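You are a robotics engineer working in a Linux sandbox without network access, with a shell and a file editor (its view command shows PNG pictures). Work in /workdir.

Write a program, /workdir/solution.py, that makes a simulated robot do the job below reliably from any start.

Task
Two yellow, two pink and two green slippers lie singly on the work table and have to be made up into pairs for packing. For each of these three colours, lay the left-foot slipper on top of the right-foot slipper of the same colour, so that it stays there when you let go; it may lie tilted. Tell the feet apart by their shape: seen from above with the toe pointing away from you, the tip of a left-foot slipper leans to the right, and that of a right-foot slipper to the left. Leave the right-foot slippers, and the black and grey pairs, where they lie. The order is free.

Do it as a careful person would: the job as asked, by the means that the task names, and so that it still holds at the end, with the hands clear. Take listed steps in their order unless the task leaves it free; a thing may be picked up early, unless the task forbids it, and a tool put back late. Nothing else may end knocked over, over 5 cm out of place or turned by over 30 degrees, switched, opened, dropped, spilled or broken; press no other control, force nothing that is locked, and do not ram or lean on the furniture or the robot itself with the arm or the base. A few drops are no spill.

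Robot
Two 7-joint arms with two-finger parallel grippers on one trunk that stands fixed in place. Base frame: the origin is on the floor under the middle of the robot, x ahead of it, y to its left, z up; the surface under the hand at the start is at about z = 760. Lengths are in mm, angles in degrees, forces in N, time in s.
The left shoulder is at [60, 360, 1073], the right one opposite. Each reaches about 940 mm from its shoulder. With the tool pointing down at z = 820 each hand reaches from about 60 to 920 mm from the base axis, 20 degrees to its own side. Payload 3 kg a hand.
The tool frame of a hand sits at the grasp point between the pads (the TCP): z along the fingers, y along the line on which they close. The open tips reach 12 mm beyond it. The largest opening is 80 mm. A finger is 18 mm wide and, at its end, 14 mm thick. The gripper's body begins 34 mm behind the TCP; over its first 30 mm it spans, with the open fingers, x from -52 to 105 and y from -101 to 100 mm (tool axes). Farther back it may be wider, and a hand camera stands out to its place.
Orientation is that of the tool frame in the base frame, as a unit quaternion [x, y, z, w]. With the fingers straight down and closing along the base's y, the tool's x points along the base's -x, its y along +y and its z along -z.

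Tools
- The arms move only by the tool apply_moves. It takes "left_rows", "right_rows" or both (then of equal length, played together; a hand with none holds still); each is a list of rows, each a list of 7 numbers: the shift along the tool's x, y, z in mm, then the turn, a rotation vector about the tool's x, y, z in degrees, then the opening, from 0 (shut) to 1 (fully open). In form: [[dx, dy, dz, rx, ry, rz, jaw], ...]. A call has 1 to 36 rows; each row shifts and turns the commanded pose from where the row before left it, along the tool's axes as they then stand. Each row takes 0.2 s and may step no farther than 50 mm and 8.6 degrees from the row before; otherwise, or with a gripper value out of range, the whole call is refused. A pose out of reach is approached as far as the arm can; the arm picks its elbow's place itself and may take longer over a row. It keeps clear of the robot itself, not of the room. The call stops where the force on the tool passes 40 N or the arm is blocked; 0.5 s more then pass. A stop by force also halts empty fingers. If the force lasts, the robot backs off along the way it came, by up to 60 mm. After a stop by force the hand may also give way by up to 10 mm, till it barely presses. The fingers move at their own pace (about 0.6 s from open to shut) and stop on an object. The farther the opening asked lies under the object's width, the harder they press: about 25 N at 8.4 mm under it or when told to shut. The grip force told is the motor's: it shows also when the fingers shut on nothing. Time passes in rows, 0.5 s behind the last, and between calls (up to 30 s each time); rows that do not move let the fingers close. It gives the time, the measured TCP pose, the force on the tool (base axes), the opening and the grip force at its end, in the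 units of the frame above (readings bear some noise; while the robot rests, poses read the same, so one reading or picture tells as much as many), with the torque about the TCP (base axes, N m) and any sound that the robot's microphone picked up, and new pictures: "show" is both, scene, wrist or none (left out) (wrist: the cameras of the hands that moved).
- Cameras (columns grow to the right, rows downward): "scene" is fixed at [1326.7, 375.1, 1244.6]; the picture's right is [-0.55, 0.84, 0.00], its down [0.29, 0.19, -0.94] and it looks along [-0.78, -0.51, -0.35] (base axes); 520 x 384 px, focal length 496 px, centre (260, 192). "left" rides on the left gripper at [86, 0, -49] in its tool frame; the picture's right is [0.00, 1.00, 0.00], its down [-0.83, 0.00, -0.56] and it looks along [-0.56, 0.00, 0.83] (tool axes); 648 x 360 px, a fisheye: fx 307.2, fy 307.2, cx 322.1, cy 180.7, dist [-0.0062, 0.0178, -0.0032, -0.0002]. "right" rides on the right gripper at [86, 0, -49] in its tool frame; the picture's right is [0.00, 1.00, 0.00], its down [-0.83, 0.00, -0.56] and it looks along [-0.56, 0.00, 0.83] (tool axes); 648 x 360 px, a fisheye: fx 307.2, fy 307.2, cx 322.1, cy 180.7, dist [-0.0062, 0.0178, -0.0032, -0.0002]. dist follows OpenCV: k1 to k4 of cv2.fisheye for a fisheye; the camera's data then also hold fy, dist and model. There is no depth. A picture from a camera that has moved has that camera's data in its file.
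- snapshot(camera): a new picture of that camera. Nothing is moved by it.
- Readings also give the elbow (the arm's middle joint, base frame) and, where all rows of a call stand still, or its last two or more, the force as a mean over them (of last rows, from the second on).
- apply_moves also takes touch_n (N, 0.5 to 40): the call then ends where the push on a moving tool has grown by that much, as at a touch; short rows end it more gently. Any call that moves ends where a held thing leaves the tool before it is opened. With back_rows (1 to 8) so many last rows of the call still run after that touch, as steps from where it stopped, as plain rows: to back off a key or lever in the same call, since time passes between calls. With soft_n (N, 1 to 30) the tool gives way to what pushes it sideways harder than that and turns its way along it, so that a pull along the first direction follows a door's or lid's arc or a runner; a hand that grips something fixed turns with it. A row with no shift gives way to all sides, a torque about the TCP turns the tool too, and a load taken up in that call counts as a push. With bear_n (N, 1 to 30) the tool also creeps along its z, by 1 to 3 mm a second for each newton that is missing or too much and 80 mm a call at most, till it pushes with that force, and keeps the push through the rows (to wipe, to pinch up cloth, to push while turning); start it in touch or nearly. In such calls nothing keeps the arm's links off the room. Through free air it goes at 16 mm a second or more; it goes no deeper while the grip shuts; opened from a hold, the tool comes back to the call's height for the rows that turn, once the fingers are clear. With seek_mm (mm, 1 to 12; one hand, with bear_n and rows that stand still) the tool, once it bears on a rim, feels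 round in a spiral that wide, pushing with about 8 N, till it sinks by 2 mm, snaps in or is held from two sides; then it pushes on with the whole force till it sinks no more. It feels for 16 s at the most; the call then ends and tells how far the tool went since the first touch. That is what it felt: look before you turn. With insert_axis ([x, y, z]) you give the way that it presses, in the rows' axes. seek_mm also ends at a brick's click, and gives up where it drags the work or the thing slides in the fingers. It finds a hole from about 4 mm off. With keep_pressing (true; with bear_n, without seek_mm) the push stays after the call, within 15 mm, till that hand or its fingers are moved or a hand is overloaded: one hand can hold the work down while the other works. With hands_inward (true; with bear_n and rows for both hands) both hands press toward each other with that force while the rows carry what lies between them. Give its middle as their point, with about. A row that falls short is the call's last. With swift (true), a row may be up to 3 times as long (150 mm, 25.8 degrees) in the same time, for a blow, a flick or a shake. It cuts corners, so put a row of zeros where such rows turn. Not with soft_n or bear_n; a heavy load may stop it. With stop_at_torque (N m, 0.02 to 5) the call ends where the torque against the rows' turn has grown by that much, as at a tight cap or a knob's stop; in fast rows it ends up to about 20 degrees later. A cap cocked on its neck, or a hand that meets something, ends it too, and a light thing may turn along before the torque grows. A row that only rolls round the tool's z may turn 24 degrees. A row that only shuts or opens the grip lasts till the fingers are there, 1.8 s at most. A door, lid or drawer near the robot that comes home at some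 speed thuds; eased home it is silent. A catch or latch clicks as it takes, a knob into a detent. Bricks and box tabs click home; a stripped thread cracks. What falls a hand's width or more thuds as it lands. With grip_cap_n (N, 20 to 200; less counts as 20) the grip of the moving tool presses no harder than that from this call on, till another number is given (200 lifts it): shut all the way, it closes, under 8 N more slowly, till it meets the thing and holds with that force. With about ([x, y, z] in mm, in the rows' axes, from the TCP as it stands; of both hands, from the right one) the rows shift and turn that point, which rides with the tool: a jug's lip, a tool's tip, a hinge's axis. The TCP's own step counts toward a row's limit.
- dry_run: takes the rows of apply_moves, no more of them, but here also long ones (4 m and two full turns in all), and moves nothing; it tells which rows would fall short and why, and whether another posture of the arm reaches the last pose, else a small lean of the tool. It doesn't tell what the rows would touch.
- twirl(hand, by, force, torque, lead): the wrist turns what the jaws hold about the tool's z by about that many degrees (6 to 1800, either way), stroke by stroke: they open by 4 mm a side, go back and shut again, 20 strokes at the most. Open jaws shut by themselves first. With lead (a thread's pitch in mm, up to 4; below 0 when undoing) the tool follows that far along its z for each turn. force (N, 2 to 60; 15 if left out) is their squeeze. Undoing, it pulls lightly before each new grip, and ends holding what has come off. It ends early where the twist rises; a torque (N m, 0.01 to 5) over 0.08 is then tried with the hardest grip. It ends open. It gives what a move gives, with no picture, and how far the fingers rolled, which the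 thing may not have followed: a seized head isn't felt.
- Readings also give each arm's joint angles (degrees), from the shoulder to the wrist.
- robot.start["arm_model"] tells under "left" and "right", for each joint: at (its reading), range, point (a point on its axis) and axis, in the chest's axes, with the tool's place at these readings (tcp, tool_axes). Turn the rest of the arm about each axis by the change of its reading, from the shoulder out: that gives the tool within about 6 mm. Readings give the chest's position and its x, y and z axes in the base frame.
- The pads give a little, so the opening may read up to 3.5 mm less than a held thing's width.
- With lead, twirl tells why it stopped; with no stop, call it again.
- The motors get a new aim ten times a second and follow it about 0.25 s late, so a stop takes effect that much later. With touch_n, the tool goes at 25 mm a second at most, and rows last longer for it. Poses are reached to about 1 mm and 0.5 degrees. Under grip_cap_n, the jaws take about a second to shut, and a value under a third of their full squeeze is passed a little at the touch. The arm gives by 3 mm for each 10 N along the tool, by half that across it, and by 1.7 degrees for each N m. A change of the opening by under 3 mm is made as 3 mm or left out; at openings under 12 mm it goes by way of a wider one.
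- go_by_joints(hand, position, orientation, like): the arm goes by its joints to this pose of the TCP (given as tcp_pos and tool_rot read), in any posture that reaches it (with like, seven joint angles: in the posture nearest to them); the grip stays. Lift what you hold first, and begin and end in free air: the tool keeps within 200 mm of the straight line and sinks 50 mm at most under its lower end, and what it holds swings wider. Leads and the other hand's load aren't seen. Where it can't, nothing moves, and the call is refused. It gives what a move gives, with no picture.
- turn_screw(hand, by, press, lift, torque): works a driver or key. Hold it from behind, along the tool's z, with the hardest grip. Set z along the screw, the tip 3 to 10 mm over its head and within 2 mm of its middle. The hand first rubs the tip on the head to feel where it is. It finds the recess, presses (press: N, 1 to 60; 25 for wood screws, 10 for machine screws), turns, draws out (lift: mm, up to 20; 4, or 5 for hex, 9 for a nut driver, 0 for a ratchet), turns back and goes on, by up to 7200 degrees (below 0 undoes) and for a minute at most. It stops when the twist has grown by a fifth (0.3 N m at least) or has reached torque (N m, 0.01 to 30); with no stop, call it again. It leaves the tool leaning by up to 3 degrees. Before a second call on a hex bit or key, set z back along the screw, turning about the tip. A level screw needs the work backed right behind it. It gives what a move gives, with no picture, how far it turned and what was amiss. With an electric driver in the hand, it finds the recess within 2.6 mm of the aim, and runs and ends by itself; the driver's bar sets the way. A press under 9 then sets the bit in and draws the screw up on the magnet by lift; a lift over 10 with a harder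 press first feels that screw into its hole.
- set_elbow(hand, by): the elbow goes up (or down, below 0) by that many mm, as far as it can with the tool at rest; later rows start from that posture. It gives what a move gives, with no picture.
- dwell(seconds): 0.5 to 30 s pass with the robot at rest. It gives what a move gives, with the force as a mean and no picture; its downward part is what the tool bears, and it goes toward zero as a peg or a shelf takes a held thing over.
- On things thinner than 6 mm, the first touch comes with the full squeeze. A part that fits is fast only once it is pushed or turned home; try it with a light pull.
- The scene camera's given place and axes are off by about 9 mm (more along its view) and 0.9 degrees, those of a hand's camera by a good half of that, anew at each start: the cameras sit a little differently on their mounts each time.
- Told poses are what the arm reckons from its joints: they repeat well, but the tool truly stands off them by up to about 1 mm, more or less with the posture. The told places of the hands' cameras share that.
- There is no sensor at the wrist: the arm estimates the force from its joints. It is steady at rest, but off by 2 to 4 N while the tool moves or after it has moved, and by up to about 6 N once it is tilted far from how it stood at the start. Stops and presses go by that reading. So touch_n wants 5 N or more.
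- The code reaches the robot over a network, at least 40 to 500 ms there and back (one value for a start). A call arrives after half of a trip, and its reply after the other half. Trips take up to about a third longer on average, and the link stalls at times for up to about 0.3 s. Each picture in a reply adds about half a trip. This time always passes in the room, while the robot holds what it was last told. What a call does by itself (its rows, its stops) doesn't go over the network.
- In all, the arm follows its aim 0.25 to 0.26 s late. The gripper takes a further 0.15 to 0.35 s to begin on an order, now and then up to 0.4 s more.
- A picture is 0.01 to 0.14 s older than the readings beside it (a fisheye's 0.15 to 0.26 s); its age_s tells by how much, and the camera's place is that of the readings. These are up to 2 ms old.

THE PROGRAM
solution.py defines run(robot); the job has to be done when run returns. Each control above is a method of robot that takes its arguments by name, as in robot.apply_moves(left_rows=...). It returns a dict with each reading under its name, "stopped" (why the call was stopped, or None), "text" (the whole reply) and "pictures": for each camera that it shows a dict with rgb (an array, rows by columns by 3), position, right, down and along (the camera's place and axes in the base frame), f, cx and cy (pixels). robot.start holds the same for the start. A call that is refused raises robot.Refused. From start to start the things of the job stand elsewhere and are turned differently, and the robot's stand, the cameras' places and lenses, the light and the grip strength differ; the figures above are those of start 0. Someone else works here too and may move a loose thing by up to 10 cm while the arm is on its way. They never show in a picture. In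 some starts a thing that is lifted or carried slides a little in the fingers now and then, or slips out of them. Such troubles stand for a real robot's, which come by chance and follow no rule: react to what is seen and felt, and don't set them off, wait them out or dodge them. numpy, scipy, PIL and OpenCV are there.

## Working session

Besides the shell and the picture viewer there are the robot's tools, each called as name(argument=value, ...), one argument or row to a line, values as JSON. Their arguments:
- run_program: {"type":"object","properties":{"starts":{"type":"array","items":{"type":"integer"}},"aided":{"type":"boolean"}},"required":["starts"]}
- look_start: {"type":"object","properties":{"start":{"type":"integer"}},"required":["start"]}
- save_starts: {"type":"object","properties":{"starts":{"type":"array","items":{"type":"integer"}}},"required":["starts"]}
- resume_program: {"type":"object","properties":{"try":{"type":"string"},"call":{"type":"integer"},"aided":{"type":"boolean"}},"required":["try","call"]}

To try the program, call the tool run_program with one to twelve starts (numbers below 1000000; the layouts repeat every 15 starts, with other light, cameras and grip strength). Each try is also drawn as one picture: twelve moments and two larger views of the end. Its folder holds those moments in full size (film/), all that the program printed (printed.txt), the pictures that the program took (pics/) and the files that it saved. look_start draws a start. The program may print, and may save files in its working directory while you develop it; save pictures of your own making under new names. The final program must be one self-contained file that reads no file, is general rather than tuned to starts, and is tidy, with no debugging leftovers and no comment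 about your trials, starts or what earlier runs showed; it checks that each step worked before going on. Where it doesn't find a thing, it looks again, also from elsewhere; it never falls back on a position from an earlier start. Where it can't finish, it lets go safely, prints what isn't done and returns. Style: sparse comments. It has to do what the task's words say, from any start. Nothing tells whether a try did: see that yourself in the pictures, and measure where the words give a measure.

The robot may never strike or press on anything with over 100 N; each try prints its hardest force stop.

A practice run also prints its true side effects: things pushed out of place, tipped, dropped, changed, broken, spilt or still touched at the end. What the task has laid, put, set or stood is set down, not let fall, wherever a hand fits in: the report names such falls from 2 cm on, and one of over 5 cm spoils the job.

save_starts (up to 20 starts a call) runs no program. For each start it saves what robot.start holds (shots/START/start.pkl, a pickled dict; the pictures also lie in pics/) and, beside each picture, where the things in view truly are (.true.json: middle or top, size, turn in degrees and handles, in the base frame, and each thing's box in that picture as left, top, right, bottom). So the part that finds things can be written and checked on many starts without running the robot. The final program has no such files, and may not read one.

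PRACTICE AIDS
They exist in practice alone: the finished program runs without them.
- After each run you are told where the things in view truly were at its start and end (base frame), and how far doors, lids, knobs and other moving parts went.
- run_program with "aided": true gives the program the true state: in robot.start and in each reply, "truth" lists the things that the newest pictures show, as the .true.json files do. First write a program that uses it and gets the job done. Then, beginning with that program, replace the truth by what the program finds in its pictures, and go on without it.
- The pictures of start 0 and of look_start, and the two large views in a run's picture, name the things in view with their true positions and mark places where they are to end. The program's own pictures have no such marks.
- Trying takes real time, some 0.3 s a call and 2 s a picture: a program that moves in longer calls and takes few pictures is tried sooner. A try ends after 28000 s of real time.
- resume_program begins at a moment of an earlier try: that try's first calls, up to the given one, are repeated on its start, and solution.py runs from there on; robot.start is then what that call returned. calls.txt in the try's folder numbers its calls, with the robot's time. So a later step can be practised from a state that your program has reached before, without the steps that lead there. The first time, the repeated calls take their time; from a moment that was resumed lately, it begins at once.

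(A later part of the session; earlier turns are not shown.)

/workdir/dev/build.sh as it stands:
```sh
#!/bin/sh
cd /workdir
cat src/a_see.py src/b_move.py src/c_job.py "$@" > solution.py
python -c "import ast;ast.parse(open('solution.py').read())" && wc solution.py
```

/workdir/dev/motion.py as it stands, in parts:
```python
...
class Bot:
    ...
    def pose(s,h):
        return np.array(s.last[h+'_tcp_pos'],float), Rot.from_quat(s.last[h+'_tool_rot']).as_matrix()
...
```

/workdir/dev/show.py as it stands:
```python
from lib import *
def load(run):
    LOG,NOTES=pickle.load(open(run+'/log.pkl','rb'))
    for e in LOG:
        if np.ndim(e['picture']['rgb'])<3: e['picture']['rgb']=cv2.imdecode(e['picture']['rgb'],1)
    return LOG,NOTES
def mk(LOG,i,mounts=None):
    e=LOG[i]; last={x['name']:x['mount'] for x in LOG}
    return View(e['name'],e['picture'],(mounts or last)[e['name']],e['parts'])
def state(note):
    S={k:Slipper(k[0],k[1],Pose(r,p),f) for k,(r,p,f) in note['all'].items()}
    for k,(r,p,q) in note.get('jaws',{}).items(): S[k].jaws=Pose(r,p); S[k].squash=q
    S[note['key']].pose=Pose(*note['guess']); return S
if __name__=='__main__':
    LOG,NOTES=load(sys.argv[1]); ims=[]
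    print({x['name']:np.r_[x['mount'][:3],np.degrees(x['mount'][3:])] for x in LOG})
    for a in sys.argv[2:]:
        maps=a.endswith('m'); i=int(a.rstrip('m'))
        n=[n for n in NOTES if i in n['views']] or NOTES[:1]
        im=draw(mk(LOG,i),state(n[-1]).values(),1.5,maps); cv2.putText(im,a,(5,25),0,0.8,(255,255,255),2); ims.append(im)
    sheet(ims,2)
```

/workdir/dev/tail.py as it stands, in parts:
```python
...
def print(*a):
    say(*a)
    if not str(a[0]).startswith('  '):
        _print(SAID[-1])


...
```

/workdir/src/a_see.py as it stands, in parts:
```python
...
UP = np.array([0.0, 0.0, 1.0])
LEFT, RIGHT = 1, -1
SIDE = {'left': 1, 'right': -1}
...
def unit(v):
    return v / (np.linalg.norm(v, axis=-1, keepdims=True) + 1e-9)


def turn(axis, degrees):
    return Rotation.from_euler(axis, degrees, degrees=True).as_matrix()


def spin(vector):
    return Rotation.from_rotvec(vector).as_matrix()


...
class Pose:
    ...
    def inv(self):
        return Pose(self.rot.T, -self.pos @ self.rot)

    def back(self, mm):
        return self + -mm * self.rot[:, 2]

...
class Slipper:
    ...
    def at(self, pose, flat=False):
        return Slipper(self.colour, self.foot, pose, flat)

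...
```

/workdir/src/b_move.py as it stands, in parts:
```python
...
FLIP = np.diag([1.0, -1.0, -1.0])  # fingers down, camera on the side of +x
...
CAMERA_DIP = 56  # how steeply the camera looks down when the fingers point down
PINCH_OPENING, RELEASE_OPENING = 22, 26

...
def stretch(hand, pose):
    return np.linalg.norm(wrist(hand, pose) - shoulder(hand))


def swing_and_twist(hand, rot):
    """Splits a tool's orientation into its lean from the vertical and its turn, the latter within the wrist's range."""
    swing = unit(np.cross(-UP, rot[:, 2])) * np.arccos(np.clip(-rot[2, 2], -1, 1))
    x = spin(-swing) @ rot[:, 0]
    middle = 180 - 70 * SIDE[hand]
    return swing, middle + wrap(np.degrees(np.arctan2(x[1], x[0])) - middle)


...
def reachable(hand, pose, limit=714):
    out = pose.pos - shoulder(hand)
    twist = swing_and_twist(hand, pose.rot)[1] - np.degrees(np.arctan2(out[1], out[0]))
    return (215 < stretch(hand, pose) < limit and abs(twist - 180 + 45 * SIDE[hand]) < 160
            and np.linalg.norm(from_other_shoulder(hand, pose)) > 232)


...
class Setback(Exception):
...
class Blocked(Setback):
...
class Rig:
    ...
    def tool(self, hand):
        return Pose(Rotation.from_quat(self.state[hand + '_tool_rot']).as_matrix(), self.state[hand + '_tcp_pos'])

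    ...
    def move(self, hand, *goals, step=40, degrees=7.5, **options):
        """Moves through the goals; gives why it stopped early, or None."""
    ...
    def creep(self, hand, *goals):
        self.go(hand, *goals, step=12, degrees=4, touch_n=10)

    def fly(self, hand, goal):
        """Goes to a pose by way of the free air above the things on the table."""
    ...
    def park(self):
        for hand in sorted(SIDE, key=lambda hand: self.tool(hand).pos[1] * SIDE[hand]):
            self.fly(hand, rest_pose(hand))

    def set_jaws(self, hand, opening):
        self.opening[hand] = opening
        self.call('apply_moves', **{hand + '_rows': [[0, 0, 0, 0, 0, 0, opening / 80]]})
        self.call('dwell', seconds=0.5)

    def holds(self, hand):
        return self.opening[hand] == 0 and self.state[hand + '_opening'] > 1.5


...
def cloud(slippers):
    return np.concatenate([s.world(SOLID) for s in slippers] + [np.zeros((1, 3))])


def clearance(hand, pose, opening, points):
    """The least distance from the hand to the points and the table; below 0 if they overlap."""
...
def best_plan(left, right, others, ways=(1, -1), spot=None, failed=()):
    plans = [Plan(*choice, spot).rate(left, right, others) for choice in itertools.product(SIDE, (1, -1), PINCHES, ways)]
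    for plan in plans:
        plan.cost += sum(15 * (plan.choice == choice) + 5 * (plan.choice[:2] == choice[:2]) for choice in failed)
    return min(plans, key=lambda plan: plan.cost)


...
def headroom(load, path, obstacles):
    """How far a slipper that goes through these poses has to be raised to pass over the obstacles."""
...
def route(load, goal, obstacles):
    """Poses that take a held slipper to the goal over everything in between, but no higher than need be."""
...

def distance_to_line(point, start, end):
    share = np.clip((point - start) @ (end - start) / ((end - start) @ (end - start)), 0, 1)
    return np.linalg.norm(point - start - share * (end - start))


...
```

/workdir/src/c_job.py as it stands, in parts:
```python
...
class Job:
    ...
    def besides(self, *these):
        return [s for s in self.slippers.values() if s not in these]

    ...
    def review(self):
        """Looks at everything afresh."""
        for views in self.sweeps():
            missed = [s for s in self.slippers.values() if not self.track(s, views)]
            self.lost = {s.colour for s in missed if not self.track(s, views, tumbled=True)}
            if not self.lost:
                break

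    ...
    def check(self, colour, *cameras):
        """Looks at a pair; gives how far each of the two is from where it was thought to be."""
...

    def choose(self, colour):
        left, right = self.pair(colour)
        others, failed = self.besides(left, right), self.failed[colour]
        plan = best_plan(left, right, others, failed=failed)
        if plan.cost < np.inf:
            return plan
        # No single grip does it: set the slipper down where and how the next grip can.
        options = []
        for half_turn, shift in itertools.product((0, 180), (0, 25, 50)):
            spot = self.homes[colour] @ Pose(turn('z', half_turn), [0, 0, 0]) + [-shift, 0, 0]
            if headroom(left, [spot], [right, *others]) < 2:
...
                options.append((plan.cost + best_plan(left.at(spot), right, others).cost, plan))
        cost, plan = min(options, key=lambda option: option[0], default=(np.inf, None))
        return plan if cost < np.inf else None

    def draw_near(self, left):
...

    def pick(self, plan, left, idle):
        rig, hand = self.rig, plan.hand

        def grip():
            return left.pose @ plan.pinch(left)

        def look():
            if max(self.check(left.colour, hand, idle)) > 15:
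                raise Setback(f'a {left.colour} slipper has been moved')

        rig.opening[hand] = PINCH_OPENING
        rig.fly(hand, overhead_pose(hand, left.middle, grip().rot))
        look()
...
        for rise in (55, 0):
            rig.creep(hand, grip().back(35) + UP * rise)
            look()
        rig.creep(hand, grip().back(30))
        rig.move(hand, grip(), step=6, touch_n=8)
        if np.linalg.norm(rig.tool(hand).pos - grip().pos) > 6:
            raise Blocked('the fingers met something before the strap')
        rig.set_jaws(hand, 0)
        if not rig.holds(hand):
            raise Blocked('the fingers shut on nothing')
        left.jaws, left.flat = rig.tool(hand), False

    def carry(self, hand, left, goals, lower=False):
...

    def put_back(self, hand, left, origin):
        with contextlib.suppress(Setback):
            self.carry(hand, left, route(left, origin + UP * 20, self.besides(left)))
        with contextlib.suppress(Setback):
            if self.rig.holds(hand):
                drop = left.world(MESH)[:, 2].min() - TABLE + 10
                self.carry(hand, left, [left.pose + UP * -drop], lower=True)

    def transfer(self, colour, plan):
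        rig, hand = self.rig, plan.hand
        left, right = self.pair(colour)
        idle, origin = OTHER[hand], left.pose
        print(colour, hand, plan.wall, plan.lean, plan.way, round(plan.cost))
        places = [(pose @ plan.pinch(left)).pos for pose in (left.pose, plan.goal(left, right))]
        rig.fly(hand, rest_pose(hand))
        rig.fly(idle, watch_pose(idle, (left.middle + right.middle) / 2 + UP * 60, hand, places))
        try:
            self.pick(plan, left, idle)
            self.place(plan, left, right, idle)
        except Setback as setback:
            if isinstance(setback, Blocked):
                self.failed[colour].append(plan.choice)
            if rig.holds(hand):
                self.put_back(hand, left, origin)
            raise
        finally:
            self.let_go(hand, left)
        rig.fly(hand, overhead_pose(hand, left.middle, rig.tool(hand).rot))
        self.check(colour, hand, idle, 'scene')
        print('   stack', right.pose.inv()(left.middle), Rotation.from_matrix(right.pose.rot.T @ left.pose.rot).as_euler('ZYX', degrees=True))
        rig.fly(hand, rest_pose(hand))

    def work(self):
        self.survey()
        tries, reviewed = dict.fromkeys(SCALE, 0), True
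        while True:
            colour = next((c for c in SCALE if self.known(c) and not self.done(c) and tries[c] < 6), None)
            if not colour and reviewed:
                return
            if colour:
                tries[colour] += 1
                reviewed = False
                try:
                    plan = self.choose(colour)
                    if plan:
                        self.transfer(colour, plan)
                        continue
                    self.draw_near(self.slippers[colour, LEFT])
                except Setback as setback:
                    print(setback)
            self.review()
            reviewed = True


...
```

```bash
cd /workdir && python - <<'EOF'
p='src/b_move.py'; s=open(p).read()
def rep(a,b):
    global s
    assert a in s,a
    s=s.replace(a,b)
rep("PINCH_OPENING, RELEASE_OPENING = 22, 26","PINCH_OPENING, RELEASE_OPENING, SOLE_OPENING = 22, 26, 66")
rep('''def distance_to_line(''','''def best_righting(left, others, spots):
    """For a slipper that is not upright: the hand, its pose on the sole's edge, its hold, and the pose to set down in."""
    options, around = [], cloud(others)
    for hand, edge, flip, spot in itertools.product(SIDE, (1, -1), (0, 180), spots):
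        hold = Pose(turn('x', -90 * edge) @ turn('z', flip) @ FLIP, np.array([-55, 28 * edge, 14]) * left.scale)
        pick = left.pose @ hold
        swing, twist = swing_and_twist(hand, pick.rot)
        excess = max(np.linalg.norm(swing) - np.radians(55), 0)
        pick = Pose(spin(-excess * unit(swing)) @ pick.rot, pick.pos)
        hinge = Pose(np.eye(3), [0, -48 * edge, 0])
        goal = spot @ hinge @ Pose(turn('x', 42 * edge), [0, 0, 0]) @ hinge.inv()
        poses = [pose.back(mm) for pose in (pick, goal @ hold) for mm in (0, 50)]
        if excess < np.radians(50) and all(reachable(hand, pose + UP * rise, 690) for pose in poses for rise in (0, 130)):
            room = min(clearance(hand, pose, SOLE_OPENING, around) for pose in poses)
            cost = (max(12 - room, 0) + 10 * excess + abs(swing_and_twist(hand, poses[-1].rot)[1] - twist) / 20
                    + max(abs(stretch(hand, pose) - 480) for pose in poses) / 40)
            if room > 0:
                options.append((cost, hand, pick, hold, goal))
    if not options:
        raise Setback(f'the {left.colour} left-foot slipper cannot be set upright')
    return min(options, key=lambda option: option[0])[1:]


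def distance_to_line(''')
open(p,'w').write(s)
p='src/c_job.py'; s=open(p).read()
rep('''        options = []
        for half_turn, shift in itertools.product((0, 180), (0, 25, 50)):
            spot = self.homes[colour] @ Pose(turn('z', half_turn), [0, 0, 0]) + [-shift, 0, 0]
            if headroom(left, [spot], [right, *others]) < 2:
                plan = best_plan(left, right, others, (0,), spot, failed)
                options.append((plan.cost + best_plan(left.at(spot), right, others).cost, plan))
''','''        options = []
        for spot in self.free_spots(left):
            plan = best_plan(left, right, others, (0,), spot, failed)
            options.append((plan.cost + best_plan(left.at(spot), right, others).cost, plan))
''')
rep('''    def choose(self, colour):''','''    def free_spots(self, left):
        """Poses on the table about where a slipper first lay."""
        spots = [self.homes[left.colour] @ Pose(turn('z', half_turn), [0, 0, 0]) + [-shift, 0, 0]
                 for half_turn in (0, 180) for shift in (0, 25, 50)]
        return [spot for spot in spots if headroom(left, [spot], self.besides(left)) < 2] or spots[:1]

    def choose(self, colour):''')
rep('''    def pick(self, plan, left, idle):''','''    def set_upright(self, left):
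        rig = self.rig
        hand, pick, hold, goal = best_righting(left, self.besides(left), self.free_spots(left))
        print('righting', hand, pick.pos, pick.rot[:, 2], goal.pos)
        rig.park()
        rig.opening[hand] = SOLE_OPENING
        rig.fly(hand, pick.back(50) + UP * 130)
        rig.creep(hand, pick.back(50))
        try:
            if max(self.check(left.colour, *SIDE)) < 10:
                rig.creep(hand, pick)
                self.grip(hand, left)
                left.pose = rig.tool(hand) @ hold.inv()
                self.set_down(hand, left, goal)
        finally:
            left.jaws = None
            rig.set_jaws(hand, SOLE_OPENING)
            rig.move(hand, rig.tool(hand).back(50), step=10, touch_n=12)

    def grip(self, hand, left):
        self.rig.set_jaws(hand, 0)
        if not self.rig.holds(hand):
            raise Blocked('the fingers shut on nothing')
        left.jaws, left.flat = self.rig.tool(hand), False

    def pick(self, plan, left, idle):''')
rep('''        rig.set_jaws(hand, 0)
        if not rig.holds(hand):
            raise Blocked('the fingers shut on nothing')
        left.jaws, left.flat = rig.tool(hand), False
''','''        self.grip(hand, left)
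''')
s=s.replace("def put_back(self, hand, left, origin):","def set_down(self, hand, left, spot):").replace("route(left, origin + UP * 20,","route(left, spot + UP * 20,").replace("self.put_back(","self.set_down(")
rep('''                    self.draw_near(self.slippers[colour, LEFT])
''','''                    left = self.slippers[colour, LEFT]
                    (self.draw_near if left.tilt < 30 else self.set_upright)(left)
''')
open(p,'w').write(s)
EOF
python - <<'EOF'
import sys; sys.path.insert(0,'/workdir/dev')
import os; os.chdir('/workdir')
from show import *
LOG,N=load('runs/021_start10')
n=[n for n in N if 128 in n['views']][-1]
S=state(n); H=state(N[0])
txt='''

def survey(self):
    S, H, M = %r, %r, %r
    self.slippers = {k: Slipper(*k, Pose(r, p), f) for k, (r, p, f) in S.items()}
    self.homes = {k: Pose(r, p) for k, (r, p) in H.items()}
    for k in M:
        self.rig.mounts[k][:] = M[k]
    self.review()
Job.survey = survey
''' % ({k:(s.pose.rot.tolist(),s.pose.pos.tolist(),bool(s.flat) and k!=('pink',1)) for k,s in S.items()},{k[0]:(s.pose.rot.tolist(),s.pose.pos.tolist()) for k,s in H.items() if k[1]==1},{x['name']:x['mount'].tolist() for x in LOG})
open('dev/exp_state.py','w').write(txt)
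EOF
dev/build.sh dev/tail.py dev/exp_state.py
```

```text
 1227  6772 58118 solution.py
```

resume_program(
  try="021_start10",
  call=326,
  aided=true,
)

```text
start 10: the program ran to its end; ended at 794 s after 127 calls; force stops 0; side effects: none; picture: runs/022_start10/film.png
truly, at the start (base frame, mm): yellow left-foot slipper middle [490.0, -83.0, 798.0], turned -84.0 degrees; yellow right-foot slipper middle [488.0, -250.0, 798.0], turned 98.0 degrees; pink left-foot slipper middle [408.0, 165.0, 796.0], turned -87.0 degrees; pink right-foot slipper middle [415.0, 39.0, 796.0], turned -87.0 degrees; green left-foot slipper middle [757.0, 25.0, 800.0], turned -87.0 degrees; green right-foot slipper middle [801.0, -102.0, 800.0], turned -89.0 degrees; black right-foot slipper middle [633.0, 256.0, 801.0], turned -171.0 degrees; loop tie middle [496.0, -387.0, 782.0]; loop tie middle [496.0, -388.0, 783.0]; loop tie middle [494.0, -376.0, 776.0]; loop tie middle [497.0, -381.0, 778.0]; loop tie middle [492.0, -393.0, 783.0]; loop tie middle [491.0, -398.0, 783.0]; loop tie middle [491.0, -400.0, 783.0]; loop tie middle [491.0, -404.0, 782.0]; loop tie middle [488.0, -408.0, 782.0]
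truly, at the end (base frame, mm): yellow left-foot slipper middle [505.0, -239.0, 867.0], turned -78.0 degrees; yellow right-foot slipper middle [494.0, -243.0, 798.0], turned 103.0 degrees; pink left-foot slipper middle [385.0, 177.0, 790.0], turned 105.0 degrees; pink right-foot slipper middle [416.0, 40.0, 796.0], turned -87.0 degrees; green left-foot slipper middle [784.0, -109.0, 870.0], turned -86.0 degrees; green right-foot slipper middle [806.0, -101.0, 800.0], turned -87.0 degrees; loop tie middle [491.0, -398.0, 783.0]; loop tie middle [492.0, -393.0, 783.0]; loop tie middle [491.0, -400.0, 783.0]; loop tie middle [491.0, -404.0, 782.0]; loop tie middle [488.0, -408.0, 782.0]; loop tie middle [496.0, -388.0, 783.0]; loop tie middle [496.0, -387.0, 782.0]; loop tie middle [497.0, -381.0, 778.0]; loop tie middle [494.0, -376.0, 776.0]; clear plastic bag middle [505.0, -410.0, 776.0]
truly, parts that move: spray bottle trigger turns from 0 (shut) to 20 (open) degrees: -0 at the start, -0 to -0 on the way, -0 at the end
the pink left-foot slipper cannot be set upright
the pink left-foot slipper cannot be set upright
the pink left-foot slipper cannot be set upright
the pink left-foot slipper cannot be set upright
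the pink left-foot slipper cannot be set upright
the pink left-foot slipper cannot be set upright
green pair: done
yellow pair: done
pink pair: NOT done
```

```bash
cd /workdir && wc -l src/* && cat dev/build.sh && cat src/c_job.py
```

```text
  498 src/a_see.py
  379 src/b_move.py
  277 src/c_job.py
 1154 total
#!/bin/sh
cd /workdir
cat src/a_see.py src/b_move.py src/c_job.py "$@" > solution.py
python -c "import ast;ast.parse(open('solution.py').read())" && wc solution.py


def is_stacked(left, right):
    x, y, z = right.pose.inv()(left.middle)
    lowest = left.world(MESH)[:, 2].min() - TABLE
    askew = abs(wrap(2 * (left.heading - right.heading))) / 2
    return abs(x) < 55 and abs(y) < 22 and 70 < z < 125 and lowest > 8 and left.tilt < 35 and askew < 25


# The job

class Job:
    def __init__(self, robot):
        self.rig = Rig(robot)
        self.slippers, self.homes, self.lost = {}, {}, set()
        self.failed = {colour: [] for colour in SCALE}

    def pair(self, colour):
        return self.slippers[colour, LEFT], self.slippers[colour, RIGHT]

    def besides(self, *these):
        return [s for s in self.slippers.values() if s not in these]

    def known(self, colour):
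        return (colour, LEFT) in self.slippers and colour not in self.lost

    def done(self, colour):
        return self.known(colour) and is_stacked(*self.pair(colour))

    def sweeps(self):
        """Gives sets of pictures of the table from above and from both sides, each set from other places."""
        rig = self.rig
        for aside in (150, 260, 60):
            views = []
            for hand, side in SIDE.items():
                rig.park()
                for x, dip in ((480, 76), (740, 96)):
                    with contextlib.suppress(Setback):
                        rig.fly(hand, camera_pose(np.array([x, side * aside, 1170.0]), 180, dip))
                        views += rig.look(hand)
            rig.park()
            views += rig.look(*SIDE, 'scene')
            yield views

    def survey(self):
        for views in self.sweeps():
            self.slippers = find_pairs(views)
            if all(self.known(colour) for colour in SCALE):
                break
        self.homes = {s.colour: s.pose for s in self.slippers.values() if s.foot == LEFT}

    def review(self):
        """Looks at everything afresh."""
        for views in self.sweeps():
            missed = [s for s in self.slippers.values() if not self.track(s, views)]
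            self.lost = {s.colour for s in missed if not self.track(s, views, tumbled=True)}
            if not self.lost:
                break

    def track(self, slipper, views, tumbled=False):
        """Brings a slipper's pose up to date; tells whether it was found."""
        others, guess = self.besides(slipper), copy.copy(slipper)
        (share,), (seen,) = fit([guess], views, others, (16, 12, 9, 6, 4, 4), trust=(8, 6))
        if share < 0.68:
            guesses = nearby_guesses(slipper, views, others)
            if tumbled:
                guesses += tumbled_guesses(slipper, views, others)
            better, elsewhere = best_guess(guesses, views, others, (24, 16, 12, 8, 5, 4, 4))
            if better > share + 0.06:
                share, guess = better, elsewhere
        self.note(slipper, guess, share, seen, views)
        if share < MATCH:
            return False
        slipper.pose, slipper.squash = guess.pose, guess.squash
        slipper.flat = not guess.jaws and guess.tilt < 3 and abs(guess.pose.pos[2] - TABLE) < 5
        return True

    def note(self, *a):
        pass

    def check(self, colour, *cameras):
        """Looks at a pair; gives how far each of the two is from where it was thought to be."""
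        views, pair = self.rig.look(*cameras), self.pair(colour)
        before = [copy.copy(s) for s in pair]
        missed = [s for s in pair if not self.track(s, views)]
        if not all(self.track(s, views) for s in missed):
            raise Setback(f'a {colour} slipper is not where it was expected')
        return [now.gap_to(then) for now, then in zip(pair, before)]

    def free_spots(self, left):
        """Poses on the table about where a slipper first lay."""
        spots = [self.homes[left.colour] @ Pose(turn('z', half_turn), [0, 0, 0]) + [-shift, 0, 0]
                 for half_turn in (0, 180) for shift in (0, 25, 50)]
        return [spot for spot in spots if headroom(left, [spot], self.besides(left)) < 2] or spots[:1]

    def choose(self, colour):
        left, right = self.pair(colour)
        others, failed = self.besides(left, right), self.failed[colour]
        plan = best_plan(left, right, others, failed=failed)
        if plan.cost < np.inf:
            return plan
        # No single grip does it: set the slipper down where and how the next grip can.
        options = []
        for spot in self.free_spots(left):
            plan = best_plan(left, right, others, (0,), spot, failed)
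            options.append((plan.cost + best_plan(left.at(spot), right, others).cost, plan))
        cost, plan = min(options, key=lambda option: option[0], default=(np.inf, None))
        return plan if cost < np.inf else None

    def draw_near(self, left):
        rig = self.rig
        hand, press, shift = best_drag(left, self.besides(left), self.homes[left.colour].pos - [20, 0, 0])
        rig.park()
        rig.opening[hand] = 0
        rig.fly(hand, eased(hand, press + UP * 130))
        rig.creep(hand, press + UP * 50)
        if max(self.check(left.colour, *SIDE)) < 8:
            rig.move(hand, press + UP * -8, step=6, touch_n=6)
            rig.move(hand, rig.tool(hand) + shift, step=6, bear_n=9)
            rig.move(hand, rig.tool(hand) + UP * 60, step=10)

    def set_upright(self, left):
        rig = self.rig
        hand, pick, hold, goal = best_righting(left, self.besides(left), self.free_spots(left))
        print('righting', hand, pick.pos, pick.rot[:, 2], goal.pos)
        rig.park()
        rig.opening[hand] = SOLE_OPENING
        rig.fly(hand, pick.back(50) + UP * 130)
        rig.creep(hand, pick.back(50))
        try:
            if max(self.check(left.colour, *SIDE)) < 10:
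                rig.creep(hand, pick)
                self.grip(hand, left)
                left.pose = rig.tool(hand) @ hold.inv()
                self.set_down(hand, left, goal)
        finally:
            left.jaws = None
            rig.set_jaws(hand, SOLE_OPENING)
            rig.move(hand, rig.tool(hand).back(50), step=10, touch_n=12)

    def grip(self, hand, left):
        self.rig.set_jaws(hand, 0)
        if not self.rig.holds(hand):
            raise Blocked('the fingers shut on nothing')
        left.jaws, left.flat = self.rig.tool(hand), False

    def pick(self, plan, left, idle):
        rig, hand = self.rig, plan.hand

        def grip():
            return left.pose @ plan.pinch(left)

        def look():
            if max(self.check(left.colour, hand, idle)) > 15:
                raise Setback(f'a {left.colour} slipper has been moved')

        rig.opening[hand] = PINCH_OPENING
        rig.fly(hand, overhead_pose(hand, left.middle, grip().rot))
        look()
        rig.fly(hand, eased(hand, grip().back(35) + UP * 130))
        for rise in (55, 0):
            rig.creep(hand, grip().back(35) + UP * rise)
            look()
        rig.creep(hand, grip().back(30))
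        rig.move(hand, grip(), step=6, touch_n=8)
        if np.linalg.norm(rig.tool(hand).pos - grip().pos) > 6:
            raise Blocked('the fingers met something before the strap')
        self.grip(hand, left)

    def carry(self, hand, left, goals, lower=False):
        """Moves the held slipper through the goals; with lower, only till it touches something."""
        rig = self.rig
        hold = left.pose.inv() @ rig.tool(hand)
        try:
            if lower:
                rig.move(hand, *(goal @ hold for goal in goals), step=3, touch_n=5)
            else:
                rig.creep(hand, *(goal @ hold for goal in goals))
        finally:
            left.pose, left.jaws = rig.tool(hand) @ hold.inv(), rig.tool(hand)
            if not rig.holds(hand):
                raise Setback(f'the {left.colour} slipper slipped out')

    def place(self, plan, left, right, idle):
        hand, down = plan.hand, False
        self.carry(hand, left, [left.pose + UP * 50])
        for _ in range(10):
            self.check(left.colour, hand, idle, 'scene')
            goal = plan.goal(left, right)
            along, across, above = np.abs(goal.inv()(left.world([25, 0, 0])) - left.sized([25, 0, 0]))
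            print('   off', along, across, above, left.squash)
            if down and along < 12 and across < 5 and above < 10:
                return
            hover = goal + UP * 16
            if down:
                self.carry(hand, left, [left.pose + UP * 20])
            down = not down and left.gap_to(left.at(hover)) < 8
            if down:
                self.carry(hand, left, [goal + UP * 10])
                self.carry(hand, left, [goal + UP * -7], lower=True)
            else:
                self.carry(hand, left, route(left, hover, self.besides(left)))
        raise Blocked(f'the {left.colour} slipper could not be lined up')

    def let_go(self, hand, left):
        """Opens the fingers and draws them out of the strap."""
        rig = self.rig
        left.jaws = None
        if rig.holds(hand):
            rig.set_jaws(hand, RELEASE_OPENING)
        tool = rig.tool(hand)
        if tool.pos[2] < TABLE + 230:
            rig.move(hand, *withdrawal(tool, left.pose), step=10, touch_n=12)

    def set_down(self, hand, left, spot):
        with contextlib.suppress(Setback):
            self.carry(hand, left, route(left, spot + UP * 20, self.besides(left)))
        with contextlib.suppress(Setback):
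            if self.rig.holds(hand):
                drop = left.world(MESH)[:, 2].min() - TABLE + 10
                self.carry(hand, left, [left.pose + UP * -drop], lower=True)

    def transfer(self, colour, plan):
        rig, hand = self.rig, plan.hand
        left, right = self.pair(colour)
        idle, origin = OTHER[hand], left.pose
        print(colour, hand, plan.wall, plan.lean, plan.way, round(plan.cost))
        places = [(pose @ plan.pinch(left)).pos for pose in (left.pose, plan.goal(left, right))]
        rig.fly(hand, rest_pose(hand))
        rig.fly(idle, watch_pose(idle, (left.middle + right.middle) / 2 + UP * 60, hand, places))
        try:
            self.pick(plan, left, idle)
            self.place(plan, left, right, idle)
        except Setback as setback:
            if isinstance(setback, Blocked):
                self.failed[colour].append(plan.choice)
            if rig.holds(hand):
                self.set_down(hand, left, origin)
            raise
        finally:
            self.let_go(hand, left)
        rig.fly(hand, overhead_pose(hand, left.middle, rig.tool(hand).rot))
        self.check(colour, hand, idle, 'scene')
        print('   stack', right.pose.inv()(left.middle), Rotation.from_matrix(right.pose.rot.T @ left.pose.rot).as_euler('ZYX', degrees=True))
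        rig.fly(hand, rest_pose(hand))

    def work(self):
        self.survey()
        tries, reviewed = dict.fromkeys(SCALE, 0), True
        while True:
            colour = next((c for c in SCALE if self.known(c) and not self.done(c) and tries[c] < 6), None)
            if not colour and reviewed:
                return
            if colour:
                tries[colour] += 1
                reviewed = False
                try:
                    plan = self.choose(colour)
                    if plan:
                        self.transfer(colour, plan)
                        continue
                    left = self.slippers[colour, LEFT]
                    (self.draw_near if left.tilt < 30 else self.set_upright)(left)
                except Setback as setback:
                    print(setback)
            self.review()
            reviewed = True


def run(robot):
    job = Job(robot)
    try:
        job.work()
    except Setback as setback:
        print(setback)
    for colour in SCALE:
        print(f'{colour} pair:', 'done' if job.done(colour) else 'NOT done')
```

```bash
cd /workdir && cat src/b_move.py
```

```text
# The hands

FLIP = np.diag([1.0, -1.0, -1.0])  # fingers down, camera on the side of +x
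CAMERA_AT = np.array([86.0, 0.0, -49.0])
CAMERA_DIP = 56  # how steeply the camera looks down when the fingers point down
PINCH_OPENING, RELEASE_OPENING, SOLE_OPENING = 22, 26, 66


def hand_boxes(opening):
    """The hand in its tool frame, as boxes (low corner, high corner): fingers, body, camera and wrist."""
    half, boxes = opening / 2, []
    for inner, outer, width, z_low, z_high in [(0, 14, 9, -6, 12), (6, 22, 10, -20, -6), (3, 27, 10.5, -34, -20)]:
        boxes.append([(-width, half + inner, z_low), (width, half + outer, z_high)])
        boxes.append([(-width, -half - outer, z_low), (width, -half - inner, z_high)])
    boxes += [[(-19, -101, -60), (19, 101, -34)], [(-27, -103, -110), (27, 103, -60)],
              [(-52, -18, -82), (-20, 18, -42)], [(20, -8, -97), (80, 8, -62)], [(66, -20, -84), (105, 20, -44)],
              [(-58, -58, -260), (58, 58, -105)]]
    return np.array(boxes, float)


def box_corners(boxes):
    return np.array([list(itertools.product(*box.T)) for box in boxes])


def shoulder(hand):
    return np.array([60.0, 360.0 * SIDE[hand], 1073.0])


def wrist(hand, pose):
    """Where the forearm ends if the wrist's offset points to the shoulder."""
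    axis, behind = pose.rot[:, 2], pose.back(207).pos
    inward = shoulder(hand) - behind
    return behind + 88 * unit(inward - (inward @ axis) * axis)


def stretch(hand, pose):
    return np.linalg.norm(wrist(hand, pose) - shoulder(hand))


def swing_and_twist(hand, rot):
    """Splits a tool's orientation into its lean from the vertical and its turn, the latter within the wrist's range."""
    swing = unit(np.cross(-UP, rot[:, 2])) * np.arccos(np.clip(-rot[2, 2], -1, 1))
    x = spin(-swing) @ rot[:, 0]
    middle = 180 - 70 * SIDE[hand]
    return swing, middle + wrap(np.degrees(np.arctan2(x[1], x[0])) - middle)


def from_other_shoulder(hand, pose):
    return (pose.back(207).pos - shoulder(OTHER[hand])) * [1, 1, 0]


def reachable(hand, pose, limit=714):
    out = pose.pos - shoulder(hand)
    twist = swing_and_twist(hand, pose.rot)[1] - np.degrees(np.arctan2(out[1], out[0]))
    return (215 < stretch(hand, pose) < limit and abs(twist - 180 + 45 * SIDE[hand]) < 160
            and np.linalg.norm(from_other_shoulder(hand, pose)) > 232)


def eased(hand, pose):
    """The pose, shifted if the arm would be at full stretch or its wrist near the other shoulder."""
    inward, away = unit((shoulder(hand) - pose.pos) * [1, 1, 0]), from_other_shoulder(hand, pose)
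    return pose + inward * max(stretch(hand, pose) - 700, 0) + unit(away) * max(255 - np.linalg.norm(away), 0)


def camera_pose(place, heading, dip):
    """The tool pose whose camera is at a place and looks along a heading, down by dip (past 90: back again)."""
    rot = turn('z', heading + 180) @ turn('y', CAMERA_DIP - dip) @ FLIP
    return Pose(rot, place - rot @ CAMERA_AT)


def rest_pose(hand):
    return camera_pose(np.array([430.0, 480.0 * SIDE[hand], 1150.0]), -80 * SIDE[hand], 51)


class Setback(Exception):
    pass


class Blocked(Setback):
    pass


class OutOfReach(Blocked):
    pass


class Rig:
    def __init__(self, robot):
        self.robot, self.state = robot, dict(robot.start)
        self.mounts = {name: np.zeros(6) for name in ('scene', *SIDE)}
        self.opening = {hand: 80.0 for hand in SIDE}

    def call(self, tool, **arguments):
        try:
            reply = getattr(self.robot, tool)(**arguments)
        except self.robot.Refused as refusal:
            raise Setback(f'{tool} was refused: {refusal}')
        self.state.update(reply)
        return reply

    def tool(self, hand):
        return Pose(Rotation.from_quat(self.state[hand + '_tool_rot']).as_matrix(), self.state[hand + '_tcp_pos'])

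    def view(self, name, picture):
        parts = []
        for hand in SIDE:
            tool, boxes = self.tool(hand), hand_boxes(self.state[hand + '_opening'])
            parts += list(tool(box_corners(boxes[:7] if hand == name else boxes)))
            if hand != name:
                forearm = np.linspace(wrist(hand, tool), self.state[hand + '_elbow'], 6)
                parts += list(box_corners(forearm[:, None] + [[-50], [50]]))
        return View(name, picture, self.mounts[name], parts)

    def look(self, *names):
        self.call('dwell', seconds=0.5)
        return [self.view(name, self.call('snapshot', camera=name)['pictures'][name]) for name in names]

    def rows(self, hand, goals, step, degrees):
        rows, last = [], self.tool(hand)
        for goal in goals:
            start = last
            (swing, twist), (end_swing, end_twist) = (swing_and_twist(hand, p.rot) for p in (start, goal))
            angle = np.hypot(np.degrees(np.linalg.norm(end_swing - swing)), end_twist - twist)
            count = int(max(np.linalg.norm(goal.pos - start.pos) / step, angle / degrees)) + 1
            for share in np.arange(1, count + 1) / count:
                rot = spin(swing + share * (end_swing - swing)) @ turn('z', twist + share * (end_twist - twist))
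                pose = Pose(rot @ FLIP, start.pos + share * (goal.pos - start.pos))
                change, last = last.inv() @ pose, pose
                rows.append([*change.pos, *Rotation.from_matrix(change.rot).as_rotvec(degrees=True),
                             self.opening[hand] / 80])
        return np.array(rows).tolist()

    def move(self, hand, *goals, step=40, degrees=7.5, **options):
        """Moves through the goals; gives why it stopped early, or None."""
        rows = self.rows(hand, goals, step, degrees)
        for first in range(0, len(rows), 36):
            stopped = self.call('apply_moves', **{hand + '_rows': rows[first:first + 36]}, **options)['stopped']
            if stopped:
                return stopped
        return None

    def go(self, hand, *goals, **options):
        """Like move, but the last goal has to be reached."""
        stopped = self.move(hand, *goals, **options)
        if not self.is_at(hand, goals[-1]):
            raise Blocked(stopped) if stopped else OutOfReach(f'the {hand} hand fell short of its goal')

    def is_at(self, hand, pose):
        tool = self.tool(hand)
        return np.linalg.norm(tool.pos - pose.pos) < 9 and tool.angle_to(pose) < 5

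    def creep(self, hand, *goals):
        self.go(hand, *goals, step=12, degrees=4, touch_n=10)

    def fly(self, hand, goal):
        """Goes to a pose by way of the free air above the things on the table."""
        def raised(pose, height):
            return eased(hand, pose + UP * max(TABLE + height - pose.pos[2], 0))

        if self.is_at(hand, goal):
            return
        try:
            self.go(hand, raised(self.tool(hand), 260), raised(goal, 260), goal)
        except OutOfReach:
            self.move(hand, raised(self.tool(hand), 340))
            if self.tool(hand).pos[2] < TABLE + 300:
                raise
            above = raised(goal, 340)
            self.call('go_by_joints', hand=hand, position=above.pos.tolist(),
                      orientation=Rotation.from_matrix(above.rot).as_quat().tolist(),
                      like=list(self.robot.start[hand + '_joint angles']))
            self.go(hand, goal)

    def park(self):
        for hand in sorted(SIDE, key=lambda hand: self.tool(hand).pos[1] * SIDE[hand]):
            self.fly(hand, rest_pose(hand))

    def set_jaws(self, hand, opening):
        self.opening[hand] = opening
        self.call('apply_moves', **{hand + '_rows': [[0, 0, 0, 0, 0, 0, opening / 80]]})
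        self.call('dwell', seconds=0.5)

    def holds(self, hand):
        return self.opening[hand] == 0 and self.state[hand + '_opening'] > 1.5


# Planning

def solid_points():
    sole = sole_surface(110)
    faces = [np.c_[ring[:, :2] * [1, share], ring[:, 2] - sink] for ring, sink in ((sole[0], 0), (sole[-1], 5))
             for share in (0.15, 0.45, 0.75)]
    return np.concatenate([sole.reshape(-1, 3), strap_surface(14, 41).reshape(-1, 3), *faces])


SOLID = solid_points()
APEX = np.array([12.0, -3.0, 76.0])  # the strap's highest point
# By the tool's lean toward the toe: x, y and z of the pinch on the strap's wall, and the tool's roll.
PINCHES = {10: (0.0, 43.5, 43.0, 2), 20: (3.0, 43.0, 43.5, 6), 30: (7.5, 43.0, 44.0, 8),
           40: (10.5, 42.5, 45.0, 10), 50: (12.0, 42.0, 46.0, 10)}


def pinch_pose(slipper, wall, lean):
    """The tool's pose in a slipper's frame for pinching a side wall from the strap's rear opening."""
    x, y, z, roll = PINCHES[lean]
    return Pose(turn('x', wall * roll) @ turn('y', -lean) @ FLIP, np.array([x, wall * y, z]) * slipper.scale)


def withdrawal(tool, slipper_pose):
    """The poses that take the open fingers out of the strap and above it."""
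    return [tool.back(35), tool.back(35) + 25 * slipper_pose.rot[:, 2]]


def stacked_pose(left, right, way, slope=19.5, behind=13):
    """The left slipper resting on its mate's strap and heel; way is 1 for toe over toe, -1 for heel over toe."""
    rot = right.pose.rot @ turn('y', -slope) @ turn('z', 90 - 90 * way)
    return Pose(rot, right.world(APEX) - rot @ left.sized([7 + way * behind, -1, 0]))


def cloud(slippers):
    return np.concatenate([s.world(SOLID) for s in slippers] + [np.zeros((1, 3))])


def clearance(hand, pose, opening, points):
    """The least distance from the hand to the points and the table; below 0 if they overlap."""
    boxes = hand_boxes(opening)
    room = min(pose(box_corners(boxes))[..., 2].min() - TABLE,
               np.linalg.norm(points - wrist(hand, pose), axis=1).min() - 75)
    local = pose.inv()(points)
    local = local[((local > [-80, -125, -280]) & (local < [125, 125, 32])).all(1)]
    if len(local):
        out = np.maximum(boxes[:, None, 0] - local, local - boxes[:, None, 1])
        room = min(room, (np.linalg.norm(np.maximum(out, 0), axis=-1) + np.minimum(out.max(-1), 0)).min())
    return room


def overhang(pose, slippers):
    """How far the hand's body stands out from the known slippers, to where other things may lie."""
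    corners = pose(box_corners(hand_boxes(0))[6])
    return cKDTree(cloud(slippers)[:, :2]).query(corners[:, :2])[0].max()


class Plan:
    """One pick and place: way is that of stacked_pose, or 0 for setting the slipper on the table at spot."""

    def __init__(self, hand, wall, lean, way, spot=None):
        self.hand, self.wall, self.lean, self.way = self.choice = hand, wall, lean, way
        self.spot, self.cost = spot, np.inf

    def pinch(self, left):
        return pinch_pose(left, self.wall, self.lean)

    def goal(self, left, right):
        return stacked_pose(left, right, self.way) if self.way else self.spot

    def rate(self, left, right, others):
        hand, goal = self.hand, self.goal(left, right)
        pick, place = left.pose @ self.pinch(left), goal @ self.pinch(left)
        poses = [pick.back(35) + UP * 55, pick.back(35), pick, pick + UP * 60,
                 place + UP * 60, place, *withdrawal(place, goal)]
        if not all(reachable(hand, pose) and pose.rot[2, 2] < -0.35 for pose in poses):
            return self
        around = cloud([right, *others])
        room = min(clearance(hand, pose, PINCH_OPENING, around)
                   for pose in [*poses, pick.back(18), pick.back(35) + UP * 110])
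        if room < -2:
            return self
        spans = [stretch(hand, pose) for pose in poses]
        twists = [swing_and_twist(hand, pose.rot)[1] for pose in (pick, place)]
        self.cost = (max(12 - room, 0) + {10: 12, 20: 3, 30: 0, 40: 0.5, 50: 3}[self.lean]
                     + abs(twists[1] - twists[0]) / 40 + max(max(spans) - 670, 0) / 12 + max(330 - min(spans), 0) / 20
                     + max(-SIDE[hand] * place.pos[1], 0) / 60 + max(overhang(pick, [left, right, *others]) - 40, 0) / 4)
        return self


def best_plan(left, right, others, ways=(1, -1), spot=None, failed=()):
    plans = [Plan(*choice, spot).rate(left, right, others) for choice in itertools.product(SIDE, (1, -1), PINCHES, ways)]
    for plan in plans:
        plan.cost += sum(15 * (plan.choice == choice) + 5 * (plan.choice[:2] == choice[:2]) for choice in failed)
    return min(plans, key=lambda plan: plan.cost)


def between(start, end, count=16):
    change = Rotation.from_matrix(end.rot @ start.rot.T).as_rotvec()
    return [Pose(spin(share * change) @ start.rot, start.pos + share * (end.pos - start.pos))
            for share in np.linspace(0, 1, count)]


def headroom(load, path, obstacles):
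    """How far a slipper that goes through these poses has to be raised to pass over the obstacles."""
    points = cloud(obstacles)
    tree, rise = cKDTree(points[:, :2]), -np.inf
    for pose in path:
        under = load.at(pose).world(SOLID[::3])
        gaps, near = tree.query(under[:, :2], 24)
        rise = max(rise, (np.where(gaps < 8, points[near, 2], TABLE) - under[:, 2:]).max())
    return rise


def route(load, goal, obstacles):
    """Poses that take a held slipper to the goal over everything in between, but no higher than need be."""
    start = load.pose
    if np.linalg.norm((start.pos - goal.pos)[:2]) < 20 and start.angle_to(goal) < 15:
        return [goal]
    height = max(start.pos[2], goal.pos[2])
    start, end = (pose + UP * (height - pose.pos[2]) for pose in (start, goal))
    rise = max(headroom(load, between(start, end), obstacles) + 20, 0)
    if start.angle_to(end) > 55:
        rise = max(rise, TABLE + 135 - min(load.at(pose).world(MESH)[:, 2].min() for pose in (start, end)))
    return [start + UP * rise, end + UP * rise, goal]


def best_drag(left, others, target):
    """The hand, its pose on the near end of the footbed, and the shift that drag a slipper toward the target."""
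    spot = min(left.world([[-95, 0, 24], [107, -3, 23]]), key=lambda point: point[0])
    shifts = [length * turn('z', bearing)[:, 0] for length in (30, 60, 90, 120) for bearing in range(0, 360, 15)]
    for shift in sorted(shifts, key=lambda shift: np.linalg.norm(left.pose.pos + shift - target))[:40]:
        if headroom(left, between(left.pose + shift / 4, left.pose + shift, 5), others) > 5:
            continue
        for lean, hand in itertools.product((15, 30, 42), sorted(SIDE, key=lambda hand: -SIDE[hand] * spot[1])):
            press = Pose(turn('y', -lean) @ FLIP, spot).back(12)
            if all(reachable(hand, pose, 700) and clearance(hand, pose, 0, cloud(others)) > 0
                   for pose in between(press, press + shift, 4)):
                return hand, press, shift
    raise Setback(f'the {left.colour} left-foot slipper is out of reach')


def best_righting(left, others, spots):
    """For a slipper that is not upright: the hand, its pose on the sole's edge, its hold, and the pose to set down in."""
    options, around = [], cloud(others)
    for hand, edge, flip, spot in itertools.product(SIDE, (1, -1), (0, 180), spots):
        hold = Pose(turn('x', -90 * edge) @ turn('z', flip) @ FLIP, np.array([-55, 28 * edge, 14]) * left.scale)
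        pick = left.pose @ hold
        swing, twist = swing_and_twist(hand, pick.rot)
        excess = max(np.linalg.norm(swing) - np.radians(55), 0)
        pick = Pose(spin(-excess * unit(swing)) @ pick.rot, pick.pos)
        hinge = Pose(np.eye(3), [0, -48 * edge, 0])
        goal = spot @ hinge @ Pose(turn('x', 42 * edge), [0, 0, 0]) @ hinge.inv()
        poses = [pose.back(mm) for pose in (pick, goal @ hold) for mm in (0, 50)]
        if excess < np.radians(50) and all(reachable(hand, pose + UP * rise, 690) for pose in poses for rise in (0, 130)):
            room = min(clearance(hand, pose, SOLE_OPENING, around) for pose in poses)
            cost = (max(12 - room, 0) + 10 * excess + abs(swing_and_twist(hand, poses[-1].rot)[1] - twist) / 20
                    + max(abs(stretch(hand, pose) - 480) for pose in poses) / 40)
            if room > 0:
                options.append((cost, hand, pick, hold, goal))
    if not options:
        raise Setback(f'the {left.colour} left-foot slipper cannot be set upright')
    return min(options, key=lambda option: option[0])[1:]


def distance_to_line(point, start, end):
    share = np.clip((point - start) @ (end - start) / ((end - start) @ (end - start)), 0, 1)
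    return np.linalg.norm(point - start - share * (end - start))


def watch_pose(hand, target, worker, work_places):
    """A pose from which the idle hand's camera sees the target from the side, clear of the working arm."""
    best, least = rest_pose(hand), np.inf
    for angle, distance, dip in itertools.product(range(20, 130, 10), range(380, 700, 40), (36, 46)):
        heading = -angle * SIDE[hand]
        pose = camera_pose(target - distance * turn('z', heading) @ turn('y', dip)[:, 0], heading, dip)
        apart = min(distance_to_line(pose.pos[:2], shoulder(worker)[:2], place[:2]) for place in work_places)
        cost = distance + 3 * abs(angle - 90) + 4 * (dip - 36)
        if (cost < least and apart > 270 and abs(pose.pos[1] - target[1]) < 450 and pose.pos[0] > 330
                and reachable(hand, pose, 685) and stretch(hand, pose) > 290):
            best, least = pose, cost
    return best


def overhead_pose(hand, target, rot):
    """A pose turned like rot from which the camera sees all of a slipper at target."""
    twist = swing_and_twist(hand, rot)[1]
    for dip, height in itertools.product((90, 100, 78, 66, 112), (330, 295)):
        pose = camera_pose(target - height * turn('z', twist + 180) @ turn('y', dip)[:, 0], twist + 180, dip)
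        if reachable(hand, pose, 700):
            return pose
    raise Setback('no view from above is in reach')
```

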